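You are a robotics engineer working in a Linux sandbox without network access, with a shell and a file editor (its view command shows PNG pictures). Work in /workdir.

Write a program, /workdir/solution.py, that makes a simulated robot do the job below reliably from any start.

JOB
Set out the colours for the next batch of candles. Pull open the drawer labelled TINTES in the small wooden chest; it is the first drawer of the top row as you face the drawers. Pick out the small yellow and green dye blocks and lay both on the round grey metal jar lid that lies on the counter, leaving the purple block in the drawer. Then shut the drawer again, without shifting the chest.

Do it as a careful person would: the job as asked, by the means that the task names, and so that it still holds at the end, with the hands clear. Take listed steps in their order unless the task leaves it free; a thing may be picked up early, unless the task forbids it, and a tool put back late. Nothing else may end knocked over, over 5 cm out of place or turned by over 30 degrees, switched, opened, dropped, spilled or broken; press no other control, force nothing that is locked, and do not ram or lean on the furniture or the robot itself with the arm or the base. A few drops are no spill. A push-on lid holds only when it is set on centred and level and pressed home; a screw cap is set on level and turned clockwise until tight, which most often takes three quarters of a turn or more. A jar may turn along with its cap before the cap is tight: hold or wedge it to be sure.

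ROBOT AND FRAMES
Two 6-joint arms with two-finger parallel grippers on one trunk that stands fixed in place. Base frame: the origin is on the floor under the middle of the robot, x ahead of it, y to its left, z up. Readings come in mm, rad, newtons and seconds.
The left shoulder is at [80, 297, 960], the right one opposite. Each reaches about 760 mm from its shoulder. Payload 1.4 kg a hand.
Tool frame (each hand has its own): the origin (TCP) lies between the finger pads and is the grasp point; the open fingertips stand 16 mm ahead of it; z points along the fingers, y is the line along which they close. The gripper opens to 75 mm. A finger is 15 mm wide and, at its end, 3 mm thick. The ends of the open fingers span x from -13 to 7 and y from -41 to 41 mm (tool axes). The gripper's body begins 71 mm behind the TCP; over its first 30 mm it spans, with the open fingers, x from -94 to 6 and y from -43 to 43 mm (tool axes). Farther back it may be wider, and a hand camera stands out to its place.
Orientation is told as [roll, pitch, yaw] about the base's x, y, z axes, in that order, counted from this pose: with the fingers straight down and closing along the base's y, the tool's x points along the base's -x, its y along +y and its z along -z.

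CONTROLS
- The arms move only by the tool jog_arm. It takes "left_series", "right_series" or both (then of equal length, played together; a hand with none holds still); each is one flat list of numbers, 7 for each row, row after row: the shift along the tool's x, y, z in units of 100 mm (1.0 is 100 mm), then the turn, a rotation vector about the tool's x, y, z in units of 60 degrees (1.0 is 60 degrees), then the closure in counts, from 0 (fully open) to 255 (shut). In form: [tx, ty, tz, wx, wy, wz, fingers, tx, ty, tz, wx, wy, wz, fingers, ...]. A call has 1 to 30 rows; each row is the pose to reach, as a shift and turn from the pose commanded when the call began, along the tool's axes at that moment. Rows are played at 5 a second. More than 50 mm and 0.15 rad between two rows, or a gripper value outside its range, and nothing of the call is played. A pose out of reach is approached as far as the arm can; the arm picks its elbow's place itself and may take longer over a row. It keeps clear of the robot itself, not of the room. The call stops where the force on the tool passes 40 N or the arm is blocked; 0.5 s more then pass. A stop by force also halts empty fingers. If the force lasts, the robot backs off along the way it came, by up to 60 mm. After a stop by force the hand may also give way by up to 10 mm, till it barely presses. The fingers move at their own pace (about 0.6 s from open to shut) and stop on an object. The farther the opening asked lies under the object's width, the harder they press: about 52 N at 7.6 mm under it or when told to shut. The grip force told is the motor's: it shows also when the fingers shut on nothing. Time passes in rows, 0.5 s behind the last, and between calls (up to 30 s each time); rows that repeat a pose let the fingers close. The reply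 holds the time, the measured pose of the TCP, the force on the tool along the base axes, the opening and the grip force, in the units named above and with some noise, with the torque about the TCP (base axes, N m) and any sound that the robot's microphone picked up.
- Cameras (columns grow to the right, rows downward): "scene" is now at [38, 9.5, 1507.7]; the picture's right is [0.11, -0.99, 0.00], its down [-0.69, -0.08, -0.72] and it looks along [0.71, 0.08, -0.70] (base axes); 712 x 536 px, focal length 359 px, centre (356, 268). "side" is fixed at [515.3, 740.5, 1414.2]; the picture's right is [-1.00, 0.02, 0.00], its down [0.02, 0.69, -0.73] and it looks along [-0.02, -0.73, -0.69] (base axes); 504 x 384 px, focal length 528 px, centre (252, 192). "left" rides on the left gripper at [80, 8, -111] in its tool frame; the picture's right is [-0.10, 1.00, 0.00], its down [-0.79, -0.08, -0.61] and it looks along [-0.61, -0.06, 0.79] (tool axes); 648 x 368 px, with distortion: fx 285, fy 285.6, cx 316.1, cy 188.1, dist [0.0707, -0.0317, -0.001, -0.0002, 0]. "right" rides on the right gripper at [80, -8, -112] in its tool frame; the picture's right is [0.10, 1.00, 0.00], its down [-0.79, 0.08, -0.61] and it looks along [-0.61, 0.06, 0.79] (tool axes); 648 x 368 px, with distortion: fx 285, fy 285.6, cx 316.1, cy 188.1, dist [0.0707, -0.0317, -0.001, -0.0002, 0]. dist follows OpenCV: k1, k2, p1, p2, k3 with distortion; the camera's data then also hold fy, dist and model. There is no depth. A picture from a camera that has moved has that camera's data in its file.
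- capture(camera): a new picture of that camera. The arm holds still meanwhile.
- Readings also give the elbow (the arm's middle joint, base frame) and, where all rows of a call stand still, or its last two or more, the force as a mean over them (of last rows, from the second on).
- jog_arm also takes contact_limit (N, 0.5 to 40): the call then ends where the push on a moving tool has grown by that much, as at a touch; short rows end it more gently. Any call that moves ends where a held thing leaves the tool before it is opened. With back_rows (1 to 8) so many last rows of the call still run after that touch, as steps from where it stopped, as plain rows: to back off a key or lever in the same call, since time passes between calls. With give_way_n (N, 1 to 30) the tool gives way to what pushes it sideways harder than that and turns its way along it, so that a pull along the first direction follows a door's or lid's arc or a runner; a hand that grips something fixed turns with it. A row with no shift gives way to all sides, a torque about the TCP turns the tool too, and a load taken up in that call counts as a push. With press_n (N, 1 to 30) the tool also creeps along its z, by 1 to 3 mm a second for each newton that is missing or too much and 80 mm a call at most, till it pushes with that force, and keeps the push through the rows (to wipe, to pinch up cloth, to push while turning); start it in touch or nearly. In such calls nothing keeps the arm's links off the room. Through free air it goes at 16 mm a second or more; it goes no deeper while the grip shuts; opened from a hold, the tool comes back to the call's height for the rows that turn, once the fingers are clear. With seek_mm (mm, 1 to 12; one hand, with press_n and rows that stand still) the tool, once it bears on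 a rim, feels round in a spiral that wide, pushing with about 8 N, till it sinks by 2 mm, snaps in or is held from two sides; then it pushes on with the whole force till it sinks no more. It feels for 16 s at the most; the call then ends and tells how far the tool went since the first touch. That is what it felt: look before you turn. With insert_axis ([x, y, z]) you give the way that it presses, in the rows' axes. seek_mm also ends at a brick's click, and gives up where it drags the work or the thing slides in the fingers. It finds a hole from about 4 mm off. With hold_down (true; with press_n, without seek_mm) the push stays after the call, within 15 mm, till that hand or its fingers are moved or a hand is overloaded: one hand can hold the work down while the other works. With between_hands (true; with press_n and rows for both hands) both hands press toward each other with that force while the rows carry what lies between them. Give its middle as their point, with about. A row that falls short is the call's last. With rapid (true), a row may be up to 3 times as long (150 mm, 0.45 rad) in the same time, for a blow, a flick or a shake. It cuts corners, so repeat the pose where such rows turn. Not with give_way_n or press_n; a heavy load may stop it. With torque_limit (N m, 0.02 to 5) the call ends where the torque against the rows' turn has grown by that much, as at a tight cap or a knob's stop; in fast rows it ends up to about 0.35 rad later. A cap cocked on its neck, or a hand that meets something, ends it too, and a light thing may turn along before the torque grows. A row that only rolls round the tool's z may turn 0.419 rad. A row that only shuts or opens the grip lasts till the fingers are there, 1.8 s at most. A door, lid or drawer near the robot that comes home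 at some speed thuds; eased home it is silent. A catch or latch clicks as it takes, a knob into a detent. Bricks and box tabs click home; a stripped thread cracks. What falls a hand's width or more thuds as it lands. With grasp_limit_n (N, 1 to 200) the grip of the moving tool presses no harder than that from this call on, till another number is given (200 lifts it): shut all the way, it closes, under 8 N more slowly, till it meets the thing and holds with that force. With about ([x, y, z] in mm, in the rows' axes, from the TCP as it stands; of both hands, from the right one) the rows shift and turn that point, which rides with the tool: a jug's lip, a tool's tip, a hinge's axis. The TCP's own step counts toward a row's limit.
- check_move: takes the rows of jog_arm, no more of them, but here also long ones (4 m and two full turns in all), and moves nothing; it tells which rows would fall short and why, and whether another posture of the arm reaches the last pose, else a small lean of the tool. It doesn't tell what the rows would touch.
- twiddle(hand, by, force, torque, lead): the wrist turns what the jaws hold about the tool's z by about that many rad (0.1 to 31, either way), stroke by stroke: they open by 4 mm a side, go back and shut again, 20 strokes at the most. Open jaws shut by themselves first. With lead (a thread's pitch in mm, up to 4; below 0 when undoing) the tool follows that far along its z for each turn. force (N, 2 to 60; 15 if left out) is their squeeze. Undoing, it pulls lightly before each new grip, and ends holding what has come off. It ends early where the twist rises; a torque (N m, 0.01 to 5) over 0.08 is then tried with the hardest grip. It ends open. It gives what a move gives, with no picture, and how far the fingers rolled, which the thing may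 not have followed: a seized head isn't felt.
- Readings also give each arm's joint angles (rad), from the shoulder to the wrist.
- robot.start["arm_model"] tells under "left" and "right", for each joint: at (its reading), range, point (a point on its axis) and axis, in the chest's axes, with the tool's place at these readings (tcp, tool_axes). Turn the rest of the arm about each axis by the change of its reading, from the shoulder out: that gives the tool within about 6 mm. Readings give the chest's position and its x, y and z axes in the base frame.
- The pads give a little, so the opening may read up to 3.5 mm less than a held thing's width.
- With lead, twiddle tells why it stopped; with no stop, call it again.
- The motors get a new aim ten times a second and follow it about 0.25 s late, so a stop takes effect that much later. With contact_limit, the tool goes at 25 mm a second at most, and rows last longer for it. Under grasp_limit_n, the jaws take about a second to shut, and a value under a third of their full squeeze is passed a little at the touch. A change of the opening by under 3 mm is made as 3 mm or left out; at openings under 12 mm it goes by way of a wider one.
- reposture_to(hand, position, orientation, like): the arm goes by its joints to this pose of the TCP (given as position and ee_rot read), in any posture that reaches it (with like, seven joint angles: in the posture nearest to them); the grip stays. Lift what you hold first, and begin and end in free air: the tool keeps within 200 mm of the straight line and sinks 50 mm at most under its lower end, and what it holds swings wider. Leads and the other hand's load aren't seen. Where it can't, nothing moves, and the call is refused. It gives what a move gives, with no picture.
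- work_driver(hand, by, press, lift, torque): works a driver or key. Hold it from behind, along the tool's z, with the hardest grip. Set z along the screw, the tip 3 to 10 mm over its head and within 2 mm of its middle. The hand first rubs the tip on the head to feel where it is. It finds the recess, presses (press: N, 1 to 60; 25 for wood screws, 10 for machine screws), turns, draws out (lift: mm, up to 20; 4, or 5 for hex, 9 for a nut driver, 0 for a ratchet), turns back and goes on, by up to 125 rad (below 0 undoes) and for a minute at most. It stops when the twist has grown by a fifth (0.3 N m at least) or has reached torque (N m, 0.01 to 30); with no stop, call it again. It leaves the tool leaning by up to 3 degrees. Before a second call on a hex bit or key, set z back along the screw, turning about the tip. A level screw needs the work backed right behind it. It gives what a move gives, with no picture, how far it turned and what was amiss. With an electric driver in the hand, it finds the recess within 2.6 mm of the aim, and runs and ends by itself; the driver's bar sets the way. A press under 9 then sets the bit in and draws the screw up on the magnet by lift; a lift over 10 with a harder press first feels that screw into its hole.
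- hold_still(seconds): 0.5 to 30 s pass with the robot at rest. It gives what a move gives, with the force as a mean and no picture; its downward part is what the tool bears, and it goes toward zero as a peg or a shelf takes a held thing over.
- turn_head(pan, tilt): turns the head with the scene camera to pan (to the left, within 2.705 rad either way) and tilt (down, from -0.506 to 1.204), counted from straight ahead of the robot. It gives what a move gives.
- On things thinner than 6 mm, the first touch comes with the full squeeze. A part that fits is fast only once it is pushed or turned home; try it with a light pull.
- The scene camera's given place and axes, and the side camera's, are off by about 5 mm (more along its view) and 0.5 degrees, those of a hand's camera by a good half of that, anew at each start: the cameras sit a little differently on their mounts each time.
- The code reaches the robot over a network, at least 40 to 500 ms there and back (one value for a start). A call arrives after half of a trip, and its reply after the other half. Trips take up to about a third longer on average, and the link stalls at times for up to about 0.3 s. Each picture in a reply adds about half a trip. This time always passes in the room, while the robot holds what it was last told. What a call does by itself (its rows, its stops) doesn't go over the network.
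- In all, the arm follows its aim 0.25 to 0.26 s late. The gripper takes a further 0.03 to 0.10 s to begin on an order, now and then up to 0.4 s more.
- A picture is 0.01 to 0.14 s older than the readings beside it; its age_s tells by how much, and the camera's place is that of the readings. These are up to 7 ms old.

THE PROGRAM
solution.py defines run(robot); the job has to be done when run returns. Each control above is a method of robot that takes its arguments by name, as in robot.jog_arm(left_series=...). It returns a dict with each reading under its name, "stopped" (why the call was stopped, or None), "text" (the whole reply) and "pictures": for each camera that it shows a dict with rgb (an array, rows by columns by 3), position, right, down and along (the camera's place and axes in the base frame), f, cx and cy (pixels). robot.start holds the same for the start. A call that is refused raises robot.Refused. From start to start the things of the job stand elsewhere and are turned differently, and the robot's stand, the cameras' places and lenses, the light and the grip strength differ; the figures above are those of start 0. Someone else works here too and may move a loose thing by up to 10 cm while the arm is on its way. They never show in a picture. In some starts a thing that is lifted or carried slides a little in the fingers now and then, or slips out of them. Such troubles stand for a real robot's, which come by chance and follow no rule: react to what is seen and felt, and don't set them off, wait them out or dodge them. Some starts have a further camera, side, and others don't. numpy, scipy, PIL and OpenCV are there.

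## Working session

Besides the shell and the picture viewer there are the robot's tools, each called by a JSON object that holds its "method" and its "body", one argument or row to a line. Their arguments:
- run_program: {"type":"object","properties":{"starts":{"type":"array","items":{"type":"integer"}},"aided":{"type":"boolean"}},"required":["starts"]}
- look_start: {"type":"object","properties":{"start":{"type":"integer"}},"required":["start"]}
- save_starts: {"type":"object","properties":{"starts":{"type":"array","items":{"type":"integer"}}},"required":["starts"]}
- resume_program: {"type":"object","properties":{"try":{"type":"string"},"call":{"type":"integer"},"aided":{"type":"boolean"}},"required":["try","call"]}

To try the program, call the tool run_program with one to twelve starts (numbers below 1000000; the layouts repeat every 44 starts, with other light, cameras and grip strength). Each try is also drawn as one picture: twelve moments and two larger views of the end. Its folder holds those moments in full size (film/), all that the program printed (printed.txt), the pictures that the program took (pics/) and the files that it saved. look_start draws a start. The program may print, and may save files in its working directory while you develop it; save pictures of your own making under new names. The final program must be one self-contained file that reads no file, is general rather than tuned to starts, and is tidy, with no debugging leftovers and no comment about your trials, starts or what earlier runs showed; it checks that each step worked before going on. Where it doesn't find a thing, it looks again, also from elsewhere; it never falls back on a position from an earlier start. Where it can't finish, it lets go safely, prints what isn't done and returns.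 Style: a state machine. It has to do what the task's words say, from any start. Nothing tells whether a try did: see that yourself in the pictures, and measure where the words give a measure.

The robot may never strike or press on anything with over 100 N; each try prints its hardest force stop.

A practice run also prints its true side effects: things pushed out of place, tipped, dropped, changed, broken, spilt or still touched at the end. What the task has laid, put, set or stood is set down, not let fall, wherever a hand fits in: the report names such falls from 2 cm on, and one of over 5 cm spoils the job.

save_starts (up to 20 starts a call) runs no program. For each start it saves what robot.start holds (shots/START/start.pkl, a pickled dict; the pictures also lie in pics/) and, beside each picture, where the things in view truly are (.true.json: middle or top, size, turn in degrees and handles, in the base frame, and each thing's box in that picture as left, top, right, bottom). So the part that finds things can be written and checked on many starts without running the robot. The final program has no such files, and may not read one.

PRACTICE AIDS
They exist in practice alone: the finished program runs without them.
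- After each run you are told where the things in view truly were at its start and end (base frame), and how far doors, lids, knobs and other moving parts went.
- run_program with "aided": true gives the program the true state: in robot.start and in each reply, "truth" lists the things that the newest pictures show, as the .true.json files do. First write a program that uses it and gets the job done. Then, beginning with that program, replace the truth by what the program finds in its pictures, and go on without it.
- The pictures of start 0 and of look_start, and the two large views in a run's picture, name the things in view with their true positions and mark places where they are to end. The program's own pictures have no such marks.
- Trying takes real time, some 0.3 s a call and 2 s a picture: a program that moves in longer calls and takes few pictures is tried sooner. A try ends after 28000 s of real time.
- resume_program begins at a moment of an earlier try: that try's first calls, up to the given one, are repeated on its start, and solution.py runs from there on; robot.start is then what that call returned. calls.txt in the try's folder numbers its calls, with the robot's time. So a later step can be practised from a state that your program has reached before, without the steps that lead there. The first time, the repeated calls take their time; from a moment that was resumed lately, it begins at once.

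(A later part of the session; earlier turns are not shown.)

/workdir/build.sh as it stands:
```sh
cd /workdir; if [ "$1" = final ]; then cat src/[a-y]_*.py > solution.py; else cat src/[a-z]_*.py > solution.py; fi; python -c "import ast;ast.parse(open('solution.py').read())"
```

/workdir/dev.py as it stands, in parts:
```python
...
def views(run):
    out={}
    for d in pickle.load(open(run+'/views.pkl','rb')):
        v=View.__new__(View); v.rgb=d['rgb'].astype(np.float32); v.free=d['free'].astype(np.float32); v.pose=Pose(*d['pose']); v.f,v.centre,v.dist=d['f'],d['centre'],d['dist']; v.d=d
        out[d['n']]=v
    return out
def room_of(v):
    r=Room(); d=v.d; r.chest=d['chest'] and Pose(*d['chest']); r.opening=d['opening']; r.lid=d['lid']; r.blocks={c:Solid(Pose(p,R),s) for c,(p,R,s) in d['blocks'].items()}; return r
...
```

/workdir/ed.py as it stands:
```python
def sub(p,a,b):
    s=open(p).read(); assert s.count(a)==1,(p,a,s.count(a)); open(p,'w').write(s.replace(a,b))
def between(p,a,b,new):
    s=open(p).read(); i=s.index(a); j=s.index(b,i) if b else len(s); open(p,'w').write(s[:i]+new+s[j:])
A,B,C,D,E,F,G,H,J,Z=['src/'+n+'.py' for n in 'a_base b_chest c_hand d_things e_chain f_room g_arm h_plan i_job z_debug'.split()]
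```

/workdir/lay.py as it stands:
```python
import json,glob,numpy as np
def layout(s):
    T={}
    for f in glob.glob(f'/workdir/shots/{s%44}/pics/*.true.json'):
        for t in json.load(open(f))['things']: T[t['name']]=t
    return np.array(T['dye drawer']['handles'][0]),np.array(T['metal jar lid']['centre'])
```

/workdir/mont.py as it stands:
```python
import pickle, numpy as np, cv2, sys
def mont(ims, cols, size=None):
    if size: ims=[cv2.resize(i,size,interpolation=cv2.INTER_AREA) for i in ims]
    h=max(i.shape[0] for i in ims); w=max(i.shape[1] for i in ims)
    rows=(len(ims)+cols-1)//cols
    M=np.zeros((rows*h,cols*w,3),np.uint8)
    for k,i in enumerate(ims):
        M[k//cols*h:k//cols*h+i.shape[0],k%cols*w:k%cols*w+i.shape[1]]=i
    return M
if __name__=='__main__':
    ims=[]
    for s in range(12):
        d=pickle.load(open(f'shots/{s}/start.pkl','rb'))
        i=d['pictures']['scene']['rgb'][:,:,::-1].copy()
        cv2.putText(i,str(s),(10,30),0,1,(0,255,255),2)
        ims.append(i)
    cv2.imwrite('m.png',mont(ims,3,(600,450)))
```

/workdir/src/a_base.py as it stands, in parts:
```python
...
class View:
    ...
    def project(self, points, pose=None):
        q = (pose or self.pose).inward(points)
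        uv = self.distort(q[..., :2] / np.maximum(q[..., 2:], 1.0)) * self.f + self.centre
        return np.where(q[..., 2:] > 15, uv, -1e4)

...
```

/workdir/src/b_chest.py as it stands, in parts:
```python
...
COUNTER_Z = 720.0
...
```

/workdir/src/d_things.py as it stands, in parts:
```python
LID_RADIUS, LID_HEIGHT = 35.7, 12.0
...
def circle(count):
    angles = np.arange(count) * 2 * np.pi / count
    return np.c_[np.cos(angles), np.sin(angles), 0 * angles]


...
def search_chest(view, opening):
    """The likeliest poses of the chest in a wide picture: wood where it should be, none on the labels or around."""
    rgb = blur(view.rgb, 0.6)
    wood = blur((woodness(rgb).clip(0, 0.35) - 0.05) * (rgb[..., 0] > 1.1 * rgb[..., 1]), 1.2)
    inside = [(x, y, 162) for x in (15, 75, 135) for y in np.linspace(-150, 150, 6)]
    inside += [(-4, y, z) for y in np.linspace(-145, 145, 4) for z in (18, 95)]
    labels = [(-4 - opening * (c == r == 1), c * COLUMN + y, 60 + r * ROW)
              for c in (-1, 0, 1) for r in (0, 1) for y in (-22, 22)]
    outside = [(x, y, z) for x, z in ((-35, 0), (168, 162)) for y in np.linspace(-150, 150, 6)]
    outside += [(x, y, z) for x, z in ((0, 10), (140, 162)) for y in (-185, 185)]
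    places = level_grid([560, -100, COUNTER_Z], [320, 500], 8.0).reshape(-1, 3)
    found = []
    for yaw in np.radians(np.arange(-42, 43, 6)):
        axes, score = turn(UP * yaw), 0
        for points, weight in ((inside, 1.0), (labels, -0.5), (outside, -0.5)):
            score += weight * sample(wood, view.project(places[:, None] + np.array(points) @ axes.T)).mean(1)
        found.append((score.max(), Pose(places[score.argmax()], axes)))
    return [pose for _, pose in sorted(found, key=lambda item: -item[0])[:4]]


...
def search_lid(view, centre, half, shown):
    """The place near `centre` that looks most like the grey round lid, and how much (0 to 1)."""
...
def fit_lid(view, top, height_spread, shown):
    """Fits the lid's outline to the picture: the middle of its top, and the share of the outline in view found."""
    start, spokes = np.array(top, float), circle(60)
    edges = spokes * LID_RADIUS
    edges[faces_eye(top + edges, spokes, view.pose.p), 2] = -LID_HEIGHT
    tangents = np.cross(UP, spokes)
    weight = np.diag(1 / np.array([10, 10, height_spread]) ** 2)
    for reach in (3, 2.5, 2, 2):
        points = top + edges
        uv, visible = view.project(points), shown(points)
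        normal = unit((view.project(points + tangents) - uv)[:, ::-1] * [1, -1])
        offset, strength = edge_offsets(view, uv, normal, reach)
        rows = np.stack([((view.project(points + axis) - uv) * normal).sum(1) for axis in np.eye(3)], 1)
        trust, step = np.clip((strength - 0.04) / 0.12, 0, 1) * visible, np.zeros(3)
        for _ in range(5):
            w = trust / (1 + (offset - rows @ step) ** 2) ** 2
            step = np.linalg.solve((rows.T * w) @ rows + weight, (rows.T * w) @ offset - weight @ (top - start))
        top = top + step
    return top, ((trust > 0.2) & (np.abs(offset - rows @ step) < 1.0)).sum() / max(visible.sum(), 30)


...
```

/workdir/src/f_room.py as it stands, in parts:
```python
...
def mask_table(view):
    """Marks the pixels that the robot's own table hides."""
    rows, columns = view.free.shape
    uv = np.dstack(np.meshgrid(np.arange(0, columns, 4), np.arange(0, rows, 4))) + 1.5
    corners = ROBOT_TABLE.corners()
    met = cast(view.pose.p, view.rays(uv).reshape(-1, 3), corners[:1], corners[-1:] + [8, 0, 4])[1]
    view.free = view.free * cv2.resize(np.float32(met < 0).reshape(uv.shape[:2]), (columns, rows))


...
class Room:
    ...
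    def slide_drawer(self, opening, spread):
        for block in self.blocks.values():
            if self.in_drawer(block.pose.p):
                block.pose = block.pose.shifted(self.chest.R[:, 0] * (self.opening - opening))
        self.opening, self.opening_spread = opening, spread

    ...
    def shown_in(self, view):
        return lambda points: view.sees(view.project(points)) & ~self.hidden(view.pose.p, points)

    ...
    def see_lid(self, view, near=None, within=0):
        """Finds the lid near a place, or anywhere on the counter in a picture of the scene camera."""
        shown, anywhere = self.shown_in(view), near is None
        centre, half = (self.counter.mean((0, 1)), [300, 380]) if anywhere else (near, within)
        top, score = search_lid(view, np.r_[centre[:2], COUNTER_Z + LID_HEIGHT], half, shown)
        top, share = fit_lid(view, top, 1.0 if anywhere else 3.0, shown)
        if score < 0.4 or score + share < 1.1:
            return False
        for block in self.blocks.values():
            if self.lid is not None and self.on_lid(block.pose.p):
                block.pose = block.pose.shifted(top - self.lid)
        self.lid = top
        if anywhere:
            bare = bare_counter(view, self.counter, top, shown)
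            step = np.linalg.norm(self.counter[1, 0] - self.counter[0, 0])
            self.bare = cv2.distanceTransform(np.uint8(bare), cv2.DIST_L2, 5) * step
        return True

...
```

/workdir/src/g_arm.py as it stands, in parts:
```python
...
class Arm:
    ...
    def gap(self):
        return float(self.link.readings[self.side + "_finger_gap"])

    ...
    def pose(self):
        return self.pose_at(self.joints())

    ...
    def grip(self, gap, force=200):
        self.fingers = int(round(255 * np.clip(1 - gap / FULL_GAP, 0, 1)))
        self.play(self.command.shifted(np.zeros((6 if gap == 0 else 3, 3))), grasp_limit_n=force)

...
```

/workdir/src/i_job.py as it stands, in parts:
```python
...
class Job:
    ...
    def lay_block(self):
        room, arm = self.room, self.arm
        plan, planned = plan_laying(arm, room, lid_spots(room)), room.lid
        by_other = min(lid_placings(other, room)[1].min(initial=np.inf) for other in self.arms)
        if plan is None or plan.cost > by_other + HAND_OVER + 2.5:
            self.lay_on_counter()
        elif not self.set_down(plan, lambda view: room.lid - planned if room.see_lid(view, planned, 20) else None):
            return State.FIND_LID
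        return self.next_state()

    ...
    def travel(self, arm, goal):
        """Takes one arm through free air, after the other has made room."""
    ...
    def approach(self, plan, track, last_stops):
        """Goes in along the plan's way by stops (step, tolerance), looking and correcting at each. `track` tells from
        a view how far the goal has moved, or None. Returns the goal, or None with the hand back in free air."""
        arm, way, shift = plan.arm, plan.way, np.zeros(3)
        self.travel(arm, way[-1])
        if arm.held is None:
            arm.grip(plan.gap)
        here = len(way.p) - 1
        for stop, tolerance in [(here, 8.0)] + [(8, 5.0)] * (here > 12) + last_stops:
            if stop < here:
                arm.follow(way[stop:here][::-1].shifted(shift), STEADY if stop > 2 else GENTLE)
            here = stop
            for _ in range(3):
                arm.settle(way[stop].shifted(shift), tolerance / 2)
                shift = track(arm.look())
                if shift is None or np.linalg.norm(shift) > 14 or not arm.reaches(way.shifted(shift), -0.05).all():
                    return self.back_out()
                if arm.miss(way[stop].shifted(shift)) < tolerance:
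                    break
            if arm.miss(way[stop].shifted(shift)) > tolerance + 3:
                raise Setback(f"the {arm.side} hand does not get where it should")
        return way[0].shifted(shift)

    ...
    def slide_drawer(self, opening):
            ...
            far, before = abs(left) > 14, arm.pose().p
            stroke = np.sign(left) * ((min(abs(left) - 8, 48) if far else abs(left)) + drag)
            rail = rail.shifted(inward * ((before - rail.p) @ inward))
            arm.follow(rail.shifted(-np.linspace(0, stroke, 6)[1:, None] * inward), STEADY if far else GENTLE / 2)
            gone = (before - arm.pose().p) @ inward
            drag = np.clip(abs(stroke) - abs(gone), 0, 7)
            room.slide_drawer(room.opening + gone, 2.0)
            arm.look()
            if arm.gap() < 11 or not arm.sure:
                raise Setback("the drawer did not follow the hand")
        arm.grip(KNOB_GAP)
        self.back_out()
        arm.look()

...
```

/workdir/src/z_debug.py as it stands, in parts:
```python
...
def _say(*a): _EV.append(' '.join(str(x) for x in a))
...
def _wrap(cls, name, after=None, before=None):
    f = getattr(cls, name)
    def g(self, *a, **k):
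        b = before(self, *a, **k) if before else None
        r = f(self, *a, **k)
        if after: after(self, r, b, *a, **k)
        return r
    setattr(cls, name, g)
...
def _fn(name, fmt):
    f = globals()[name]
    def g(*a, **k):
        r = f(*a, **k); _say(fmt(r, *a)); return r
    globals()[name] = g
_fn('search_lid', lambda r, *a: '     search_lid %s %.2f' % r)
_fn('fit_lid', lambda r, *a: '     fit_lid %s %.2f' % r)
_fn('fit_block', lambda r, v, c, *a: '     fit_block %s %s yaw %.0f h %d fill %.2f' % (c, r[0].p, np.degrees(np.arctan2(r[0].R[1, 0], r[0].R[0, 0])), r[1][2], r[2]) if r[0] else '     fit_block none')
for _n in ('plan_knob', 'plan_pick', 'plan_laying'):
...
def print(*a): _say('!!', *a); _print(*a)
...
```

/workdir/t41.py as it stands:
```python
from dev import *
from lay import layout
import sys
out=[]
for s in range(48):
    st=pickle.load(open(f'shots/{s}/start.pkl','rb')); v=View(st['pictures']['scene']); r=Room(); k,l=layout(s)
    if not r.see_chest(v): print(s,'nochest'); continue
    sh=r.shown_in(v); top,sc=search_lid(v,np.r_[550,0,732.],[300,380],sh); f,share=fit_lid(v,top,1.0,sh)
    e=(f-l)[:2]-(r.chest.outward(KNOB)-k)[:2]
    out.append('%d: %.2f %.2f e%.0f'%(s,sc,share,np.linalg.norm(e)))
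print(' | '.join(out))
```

View /tmp/o.png

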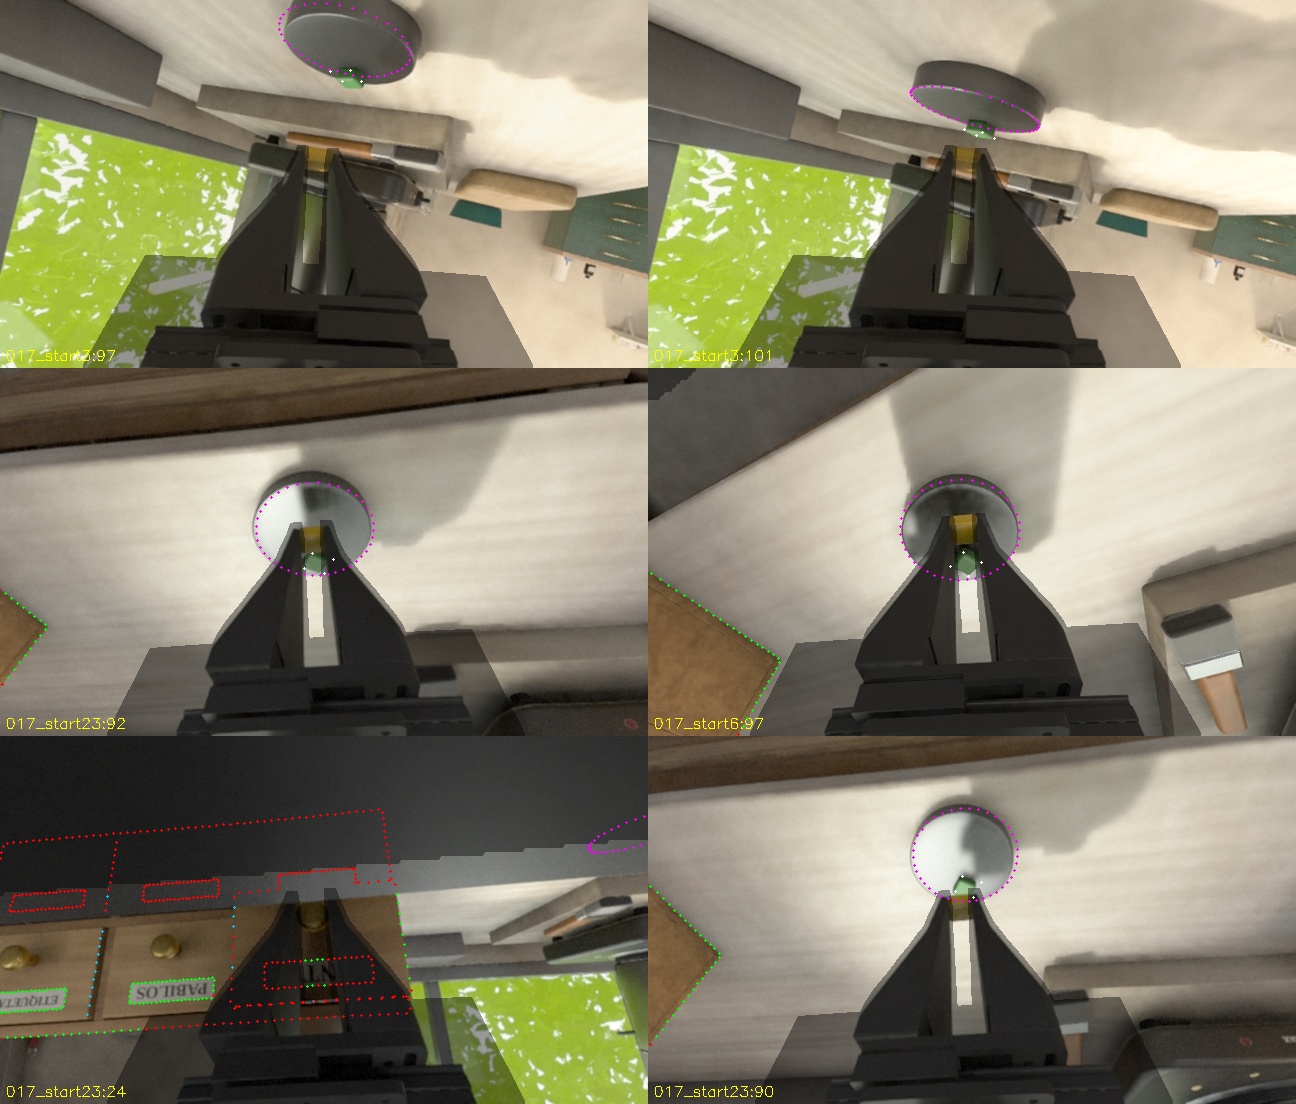

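```bash
cd /workdir && python - <<'E'
from ed import *
between(F,'        top, score = search_lid(view, np.r_[centre','        for block in self.blocks.values():\n            if self.lid is not None and','''        levels = COUNTER_Z + LID_HEIGHT + np.array([0] if anywhere else [0, -3, 3, -6, 6])
        rough, score = max((search_lid(view, np.r_[centre[:2], z], half, shown) for z in levels), key=lambda x: x[1])
        top, share = fit_lid(view, rough, 1.0 if anywhere else 2.0, shown)
        if score < (0.42 if share > 0.75 else 0.5):
            return False
        top = top if share > 0.5 else rough
''')
sub(F,'[8, 0, 4]','[14, 0, 7]')
sub(J,'room.see_lid(view, planned, 20)','room.see_lid(view, planned, 26)')
sub(J,'if arm.gap() < 11 or not arm.sure:','if arm.gap() < 11:')
E
cat > t47.py <<'E'
from dev import *
import sys
for run in sys.argv[1:]:
  out=[]
  for n,v in views(run).items():
    r=room_of(v)
    if r.lid is None or not v.d['extra'].get('held') or np.linalg.norm(v.pose.p-r.lid)>200: continue
    sh=r.shown_in(v); c=r.lid
    if sh(c+LID_RADIUS*circle(12)).mean()<0.4: continue
    top,sc=max((search_lid(v,np.r_[c[:2],732+z],26,sh) for z in (0,-3,3,-6,6)),key=lambda x:x[1]); f,share=fit_lid(v,top,2.0,sh)
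    out.append('%d h%.0f %s %.2f %s %.2f'%(n,v.pose.p[2]-720,top.round(),sc,f.round(1),share))
  print(run); print('\n'.join(out[:9]))
E
python t47.py runs/017_start3 runs/017_start23 runs/017_start6
```

```text
runs/017_start3
70 h169 [575. 167. 732.] 0.79 [574.6 169.2 731.2] 0.89
97 h85 [573. 173. 735.] 0.65 [572.  168.6 736.4] 0.89
101 h52 [574. 175. 735.] 0.62 [571.6 168.9 736.7] 0.95
103 h97 [574. 169. 738.] 0.63 [572.8 168.9 737.8] 0.88
105 h86 [574. 170. 735.] 0.62 [572.3 168.9 736.8] 0.93
108 h48 [572. 165. 738.] 0.61 [573.4 166.5 737.1] 0.95
110 h95 [576. 175. 735.] 0.64 [574.2 167.3 737.7] 0.88
112 h89 [575. 170. 735.] 0.62 [574.4 165.7 736.4] 0.88
114 h50 [572. 165. 738.] 0.65 [574.1 166.1 737.2] 0.95
runs/017_start23
64 h170 [383. 232. 738.] 0.64 [384.9 229.4 733.4] 0.92
66 h133 [379. 233. 738.] 0.72 [380.  231.5 736.8] 0.58
92 h148 [387. 228. 726.] 0.71 [386.1 226.4 729.1] 0.53
100 h157 [384. 227. 729.] 0.67 [384.2 225.9 730.4] 0.88
103 h157 [378. 226. 735.] 0.66 [379.9 226.8 734.8] 0.59
112 h157 [385. 230. 726.] 0.68 [384.3 228.8 729.8] 0.86
runs/017_start6
56 h166 [459. 159. 735.] 0.69 [462.6 161.1 730.2] 0.83
59 h163 [460. 156. 735.] 0.70 [463.4 159.7 729.7] 0.92
61 h130 [458. 156. 732.] 0.68 [458.8 158.  731.7] 0.52
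63 h130 [457. 156. 735.] 0.67 [459.3 157.4 733.2] 0.44
97 h158 [460. 157. 738.] 0.63 [460.1 156.6 736.8] 0.44
103 h149 [457. 159. 738.] 0.64 [457.  158.3 737. ] 0.39
109 h148 [458. 158. 738.] 0.62 [458.1 158.  737.4] 0.43
112 h150 [463. 155. 738.] 0.69 [465.6 153.6 733.2] 0.98
115 h149 [458. 158. 738.] 0.67 [458.7 156.6 736.7] 0.43
```

```bash
cd /workdir && cat > t48.py <<'E'
from dev import *
import sys
ims=[]
for a in sys.argv[1:]:
    run,n=a.split(':'); v=views('runs/'+run)[int(n)]; r=room_of(v); sh=r.shown_in(v); c=r.lid
    top,sc=max((search_lid(v,np.r_[c[:2],732+z],26,sh) for z in (0,-3,3,-6,6)),key=lambda x:x[1]); f,share=fit_lid(v,top,2.0,sh)
    u=v.project(f[None])[0].astype(int); S=3; im=cv2.resize(v.rgb[...,::-1].astype(np.uint8),None,fx=S,fy=S,interpolation=cv2.INTER_CUBIC)
    for dz,col in((0,(255,0,255)),(-12,(0,255,0))):
        for p in v.project(f+LID_RADIUS*circle(40)+[0,0,dz]): cv2.circle(im,tuple(((p+.5)*S-.5).round().astype(int).tolist()),1,col,-1)
    im=cv2.copyMakeBorder(im,300,300,300,300,0); x,y=u*S+300; im=im[y-200:y+200,x-215:x+215].copy(); cv2.putText(im,'%s %.1f %.2f'%(a,f[2],share),(5,15),0,.5,(0,255,255)); ims.append(im)
cv2.imwrite('/tmp/o.png',np.vstack([np.hstack(ims[i:i+3]) for i in range(0,len(ims),3)]))
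E
python t48.py 017_start6:59 017_start6:63 017_start6:97 017_start6:112 017_start23:92 017_start3:101
```

```text
(no output)
```

View /tmp/o.png

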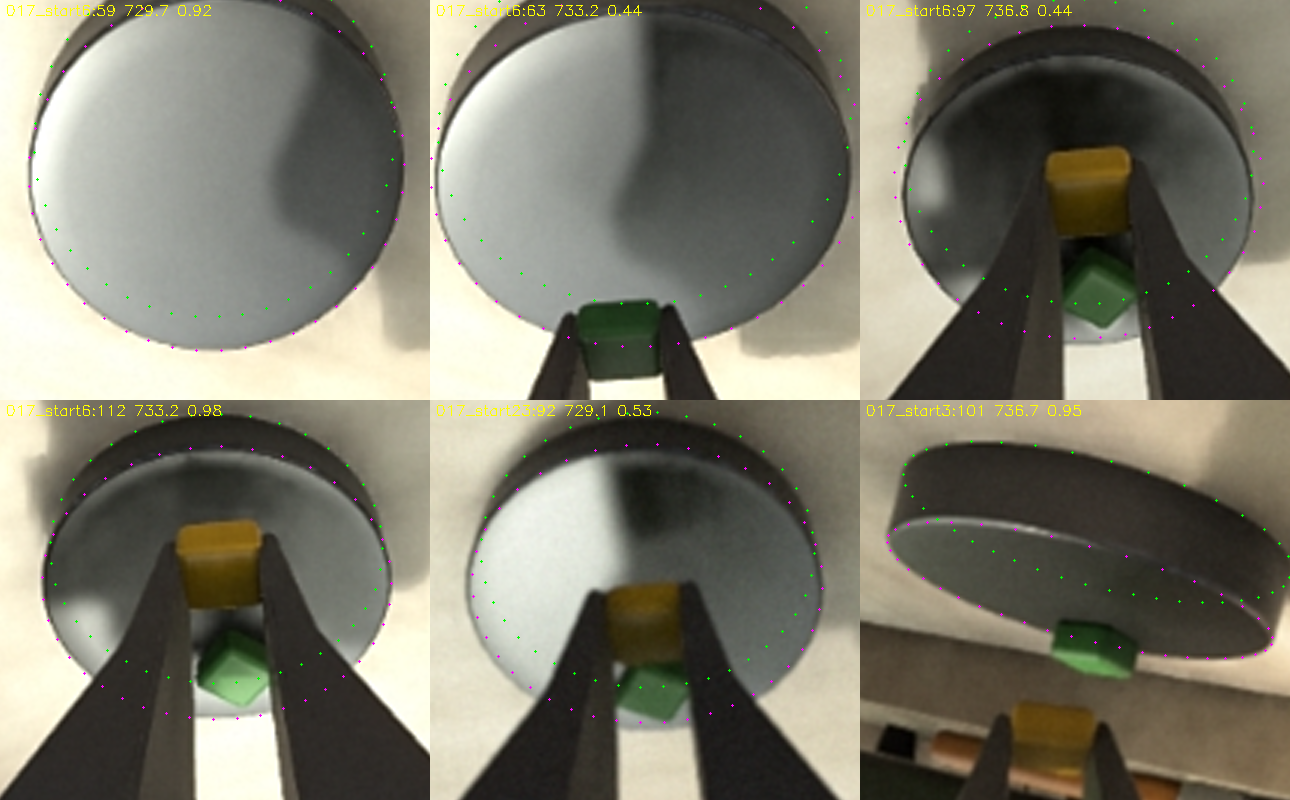

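```bash
cd /workdir && python - <<'E'
from ed import *
between(F,'        levels = COUNTER_Z + LID_HEIGHT','        for block in self.blocks.values():\n            if self.lid is not None and','''        found = []
        for level in COUNTER_Z + LID_HEIGHT + np.array([0] if anywhere else [-6, -3, 0, 3, 6]):
            rough, score = search_lid(view, np.r_[centre[:2], level], half, shown)
            found.append((score, *fit_lid(view, rough, 1.0 if anywhere else 3.0, shown)))
        score, top, share = max(found, key=lambda item: item[0] + item[2])
        if score < (0.42 if share > 0.75 else 0.5):
            return False
''')
sub(D,'''    for reach in (3, 2.5, 2, 2):
        points = top + edges''','''    size = view.f[0] * LID_RADIUS / np.linalg.norm(top - view.pose.p)
    for reach in np.maximum(np.round(size * np.array([0.1, 0.07, 0.05, 0, 0])), 2):
        points = top + edges''')
sub(D,'w = trust / (1 + (offset - rows @ step) ** 2) ** 2','w = trust / (1 + (2 * (offset - rows @ step) / reach) ** 2) ** 2')
sub('t47.py',"top,sc=max((search_lid(v,np.r_[c[:2],732+z],26,sh) for z in (0,-3,3,-6,6)),key=lambda x:x[1]); f,share=fit_lid(v,top,2.0,sh)","top,sc,f,share=max(((t,s,*fit_lid(v,t,3.0,sh)) for t,s in (search_lid(v,np.r_[c[:2],732+z],26,sh) for z in (0,-3,3,-6,6))),key=lambda x:x[1]+x[3])")
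sub(Z,"_fn('search_lid', lambda r, *a: '     search_lid %s %.2f' % r)\n_fn('fit_lid', lambda r, *a: '     fit_lid %s %.2f' % r)\n","""_L = []
def _tap(name):
    f = globals()[name]
    def g(*a): r = f(*a); _L.append(r); return r
    globals()[name] = g
_tap('search_lid'); _tap('fit_lid')
def _lid(self, r, b, *a):
    s, f = max(zip(_L[b::2], _L[b + 1::2]), key=lambda x: x[0][1] + x[1][1]); _say('     lid', r, f[0], '%.2f %.2f' % (s[1], f[1]))
_wrap(Room, 'see_lid', _lid, lambda *a: len(_L))
""")
E
python t47.py runs/017_start3 runs/017_start23 runs/017_start6 runs/017_start1 | cut -d']' -f2- | paste - - -;  python t41.py | tail -1 | cut -c1-900
```

```text
runs/017_start3	 0.79 [574.6 169.2 731.2] 0.89	 0.65 [572.  168.6 736.4] 0.89
 0.62 [571.6 168.9 736.7] 0.95	 0.63 [572.8 168.9 737.8] 0.90	 0.62 [572.2 168.9 736.8] 0.91
 0.61 [573.4 166.6 737.1] 0.95	 0.62 [574.1 166.9 737.9] 0.90	 0.62 [574.4 165.6 736.4] 0.88
 0.62 [574.2 166.2 737.2] 0.98	runs/017_start23	 0.64 [385.  229.3 733.2] 0.92
 0.72 [384.8 228.6 732.4] 0.91	 0.71 [385.1 225.9 732.5] 0.96	 0.66 [382.9 225.3 733. ] 0.95
 0.65 [383.3 226.6 732.5] 0.98	 0.68 [383.2 228.2 732. ] 0.91	runs/017_start6
 0.69 [463.5 161.6 729. ] 0.92	 0.68 [463.6 159.9 729.3] 0.96	 0.68 [462.7 159.3 728.4] 0.94
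 0.67 [463.5 158.8 729.8] 0.94	 0.63 [466.1 153.5 732. ] 0.98	 0.64 [464.4 155.  731.6] 0.98
 0.62 [465.6 154.6 731.7] 0.98	 0.69 [465.7 153.6 733. ] 0.98	 0.62 [465.6 154.2 731.4] 0.96
runs/017_start1	 0.72 [559.3 205.4 731.6] 0.97	 0.65 [559.5 204.  731.8] 0.98
 0.75 [559.7 204.2 731.8] 0.91	 0.73 [560.1 203.6 731.9] 0.98	
1: 0.30 0.53 e601 | 2: 0.57 1.00 e2 | 3: 0.46 0.77 e3 | 5: 0.39 0.70 e1 | 6: 0.60 0.95 e3 | 8: 0.52 0.92 e2 | 9: 0.54 0.88 e3 | 10: 0.31 0.55 e132 | 12: 0.35 0.52 e78 | 16: 0.54 0.90 e1 | 17: 0.66 1.00 e2 | 19: 0.42 0.78 e2 | 20: 0.72 0.98 e0 | 22: 0.60 1.00 e1 | 23: 0.68 1.00 e1 | 25: 0.56 1.00 e1 | 26: 0.25 0.53 e85 | 27: 0.41 0.63 e288 | 29: 0.42 0.87 e1 | 31: 0.63 0.83 e3 | 32: 0.38 0.59 e150 | 33: 0.63 1.00 e3 | 34: 0.44 0.60 e224 | 35: 0.61 1.00 e1 | 37: 0.30 0.63 e247 | 38: 0.61 0.95 e1 | 39: 0.32 0.45 e144 | 40: 0.65 0.97 e2 | 42: 0.30 0.40 e275 | 46: 0.61 1.00 e3 | 47: 0.31 0.48 e178
```

```bash
cd /workdir && for s in 1 3 6 23; do echo "--- $s"; grep -E "^      rows|== |grip \(0" runs/017_start$s/events.txt | awk '/rows/{for(i=1;i<=NF;i++) if($i=="min" && $(i+1)<6) print; next} /pick_block|shut|open_d|grip/{print}' | cut -c1-130 | head -26; done
```

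```text
--- 1
== open_drawer green call 6 t 6.4
      rows l clear [10 10  9  8  7  5  4  4] min 4.1 at [-22.6 107.4 111.3]
    grip (0, 15) -> 17.5
      rows l clear [-1 -2  0  7 14 21 28 33 37 38] min -1.9 at [-31.5 105.7 118.9]
      rows l clear [-2 -2  3 10 18 26 32 36 38] min -1.8 at [-73.  105.8 118.2]
      rows l clear [-3 -3 -2 -1 -1 -1 -1 -1  0  1  2  2] min -3.3 at [-113.8  104.3  121.8]
== pick_block green call 32 t 61.5
      rows r clear [60 60 60 60 60 60 60 60 60 45 29 16  7  5  3  1  0] min -0.5 at [-49.  107.2 151.7]
      rows r clear [10  9  9  1 -1 -2] min -1.6 at [-46.3 102.  106.4]
      rows r clear [ 0 -2 -2 -2 -2 -2] min -2.0 at [-46.5 103.4 105.8]
    grip (0, 30) -> 13.3
      rows r clear [12 11 12  8  6  5] min 5.0 at [-116.3  242.6   23.4]
      rows r clear [ 5  4  3  1  0 -1 -2 -3] min -2.6 at [-103.6  247.9   15.9]
== pick_block green call 75 t 146.4
      rows l clear [ 8  6  4  2  0 -1] min -0.7 at [-107.4  249.    15.9]
      rows l clear [ 0 -1 -4 -6 -7 -8] min -8.1 at [-106.4  251.5    8.4]
    grip (0, 30) -> 13.3
      rows l clear [ 6  5  2 -1 -3 -5 -6] min -5.9 at [-41.  361.3  25.2]
== pick_block yellow call 103 t 205.2
      rows r clear [12 11  8  5  4  2  1] min 1.5 at [-57.9 122.4 114.1]
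      rows r clear [ 2  2  2  1  1 -1 -2] min -1.5 at [-57.6 121.6 104.9]
      rows r clear [-1 -2 -2 -3 -5 -5] min -5.2 at [-58.5 122.2  97.7]
    grip (0, 30) -> 12.9
      rows r clear [ 4  5  7  9 10 12 15 17 21 21 24 27 31 35 37 38] min 4.0 at [-54.4 123.1 112.5]
      rows r clear [11 11 11  8  6  5] min 4.8 at [-116.3  242.9   23.8]
      rows r clear [ 5  4  3  1  0 -2 -3 -3] min -3.1 at [-105.3  250.3   16. ]
--- 3
== open_drawer green call 6 t 6.8
      rows r clear [9 9 8 8 6 5 4 4] min 3.8 at [-22.4 107.5 111.9]
    grip (0, 15) -> 17.0
      rows r clear [-2 -2 -2  4 12 19 25 31 34 36] min -2.1 at [-25.7 108.8 120.2]
      rows r clear [-2 -2  0  7 15 22 28 32 34] min -1.7 at [-75.1 108.5 119.5]
      rows r clear [-1 -1 -1 -1 -2 -2 -2 -2 -2 -1] min -1.6 at [-118.2  108.4  119.2]
== pick_block green call 32 t 58.1
      rows r clear [ 9  8  6  4  1  0 -1] min -0.9 at [-49.  106.3 107.3]
      rows r clear [-2 -2 -1 -2 -2] min -1.9 at [-49.  105.8 100.6]
    grip (0, 30) -> 13.3
      rows r clear [ 8  6  4  1 -2 -4 -6 -6] min -6.3 at [-142.5  265.2   12.2]
== pick_block green call 56 t 120.7
      rows l clear [13 11  8  3  1  0] min 0.2 at [-143.8  267.9   16.6]
      rows l clear [ 3  1 -1 -3 -4 -5] min -5.0 at [-138.   267.5   11.3]
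    grip (0, 30) -> 13.3
      rows l clear [10  8  6  4  1 -2 -4 -5 -6] min -6.0 at [  5.2 382.2  21.6]
== pick_block yellow call 79 t 169.7
      rows r clear [ 8  8  8  1 -1 -2] min -1.6 at [-54.4 124.2 106.6]
      rows r clear [-1 -1 -2 -2 -2] min -2.0 at [-54.6 124.6  99.8]
    grip (0, 30) -> 13.3
      rows r clear [11 10  8  5  2  0 -3 -4 -5] min -4.8 at [-142.   264.5   15.3]
== pick_block yellow call 195 t 348.2
      rows l clear [10  8  5  3  1  0] min 0.2 at [-142.9  269.3   16.8]
      rows l clear [ 0 -2 -4 -6 -7 -8] min -7.7 at [-142.8  269.     8.8]
    grip (0, 30) -> 13.3
      rows l clear [ 9  7  5  2 -1 -3 -5 -6] min -5.8 at [ -9.7 362.7  25.4]
--- 6
== open_drawer green call 6 t 8.9
      rows l clear [9 9 9 8 7 6 5 4 4] min 4.1 at [-27.3 109.8 108.2]
    grip (0, 15) -> 17.3
      rows l clear [-2 -2  2  9 17 17 14 11 10 10] min -1.8 at [-31.9 106.  119.8]
      rows l clear [0 0 6 9 9 9 9 9 9 9] min -0.4 at [-72.6 107.5 118.6]
      rows l clear [-2 -2 -2 -2 -1 -1 -1  1  2  3  4  5  5] min -2.5 at [-120.4  109.5  117. ]
== pick_block green call 39 t 68.3
      rows l clear [ 9  8  6  4  1  0 -1] min -1.0 at [-46.3 113.7 106.4]
      rows l clear [-1 -2 -2 -2 -1 -2] min -1.9 at [-47.4 112.7 105.1]
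    grip (0, 30) -> 13.0
      rows l clear [11 10  7  5  3  0 -1 -2] min -1.6 at [ 99.9 379.5  26.6]
== pick_block yellow call 70 t 127.7
      rows l clear [ 8  7  6  4  2  0 -1] min -0.8 at [-59.1 131.9 107. ]
      rows l clear [-1 -2 -2 -2 -2] min -2.0 at [-57.1 133.2  99.5]
    grip (0, 30) -> 13.2
      rows l clear [12 10  8  5  2  0 -3 -4 -5] min -4.7 at [ 65.4 388.6  24.1]
== shut_drawer yellow call 120 t 195.6
      rows l clear [7 8 8 7 5 3 1 1] min 0.9 at [-124.8  109.9  108.7]
    grip (0, 15) -> 17.4
      rows l clear [ 1 -1 -3 -2 -3 -3 -2 -3 -3 -3] min -2.8 at [-77.  106.  111.7]
      rows l clear [ 1 -2 -3 -2 -3 -3 -2 -2 -3 -3] min -2.9 at [-68.5 109.1 111.9]
      rows l clear [ 1  0  0  0  0 -1 -3 -3 -3 -3 -3 -3] min -2.9 at [-24.4 108.4 111.1]
      rows l clear [ 5  7  9 12 18 24 27 30 32 33] min 4.6 at [-25.2 104.3 125.2]
--- 23
== open_drawer green call 6 t 6.5
      rows l clear [7 8 8 8 7 6 4 2 2] min 1.8 at [-27.6 110.  109. ]
    grip (0, 15) -> 17.3
      rows l clear [-2  0  5 11 11 11 11 11 10 10] min -1.6 at [-31.  108.5 120. ]
      rows l clear [ 4  4  6 12 19 27 33 30 28 27] min 3.7 at [-77.9 107.9 127.5]
== open_drawer green call 30 t 51.6
      rows l clear [8 8 8 8 7 6 3 2 1] min 1.5 at [-71.4 110.1 109.2]
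    grip (0, 15) -> 17.5
      rows l clear [-2  0  6  7  7  7  7  7  7] min -1.6 at [-74.6 108.8 116.7]
      rows l clear [-2 -2 -2 -2 -2 -1  0  2  4  5  6  7  7  7] min -1.7 at [-117.5  106.   110.8]
== pick_block green call 50 t 93.6
      rows l clear [9 7 5 2 1 0] min -0.2 at [-44.5 114.4 107.1]
      rows l clear [-1 -1 -2 -2 -1] min -2.0 at [-47.3 112.9 102.4]
    grip (0, 30) -> 13.0
      rows l clear [11  9  7  4  1 -2 -3 -4] min -4.0 at [ 70.1 409.3  26.7]
== pick_block yellow call 73 t 144.8
      rows l clear [7 7 5 2 1 0] min -0.0 at [-55.8 134.7 107.8]
      rows l clear [-1 -2 -2 -2 -2] min -1.9 at [-56.3 134.5 103. ]
    grip (0, 30) -> 13.2
      rows l clear [ 9  8  6  3  1 -1 -3 -4] min -3.6 at [ 37.9 406.3  27.3]
== shut_drawer yellow call 117 t 218.5
      rows l clear [7 7 7 7 6 3 1 1] min 0.7 at [-126.2  109.6  110.2]
    grip (0, 15) -> 17.5
      rows l clear [ 0 -1 -3 -3 -2 -2 -3 -3 -2 -2] min -2.9 at [-113.   104.8  112.9]
      rows l clear [ 0 -2 -3 -3 -3 -3 -3 -3 -3 -3] min -2.9 at [-33.4 105.1 112.9]
      rows l clear [-1 -1 -2 -1 -2 -3 -3 -3 -3 -3] min -2.9 at [-20.8 105.2 112.9]
```

```bash
cd /workdir && python - <<'E'
from ed import *
sub(J,'''        self.travel(arm, way[-1])
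        if arm.held is None:
            arm.grip(plan.gap)
''','''        if arm.held is None:
            arm.grip(plan.gap)
        self.travel(arm, way[-1])
''')
E
sh build.sh
```

```text
(no output)
```

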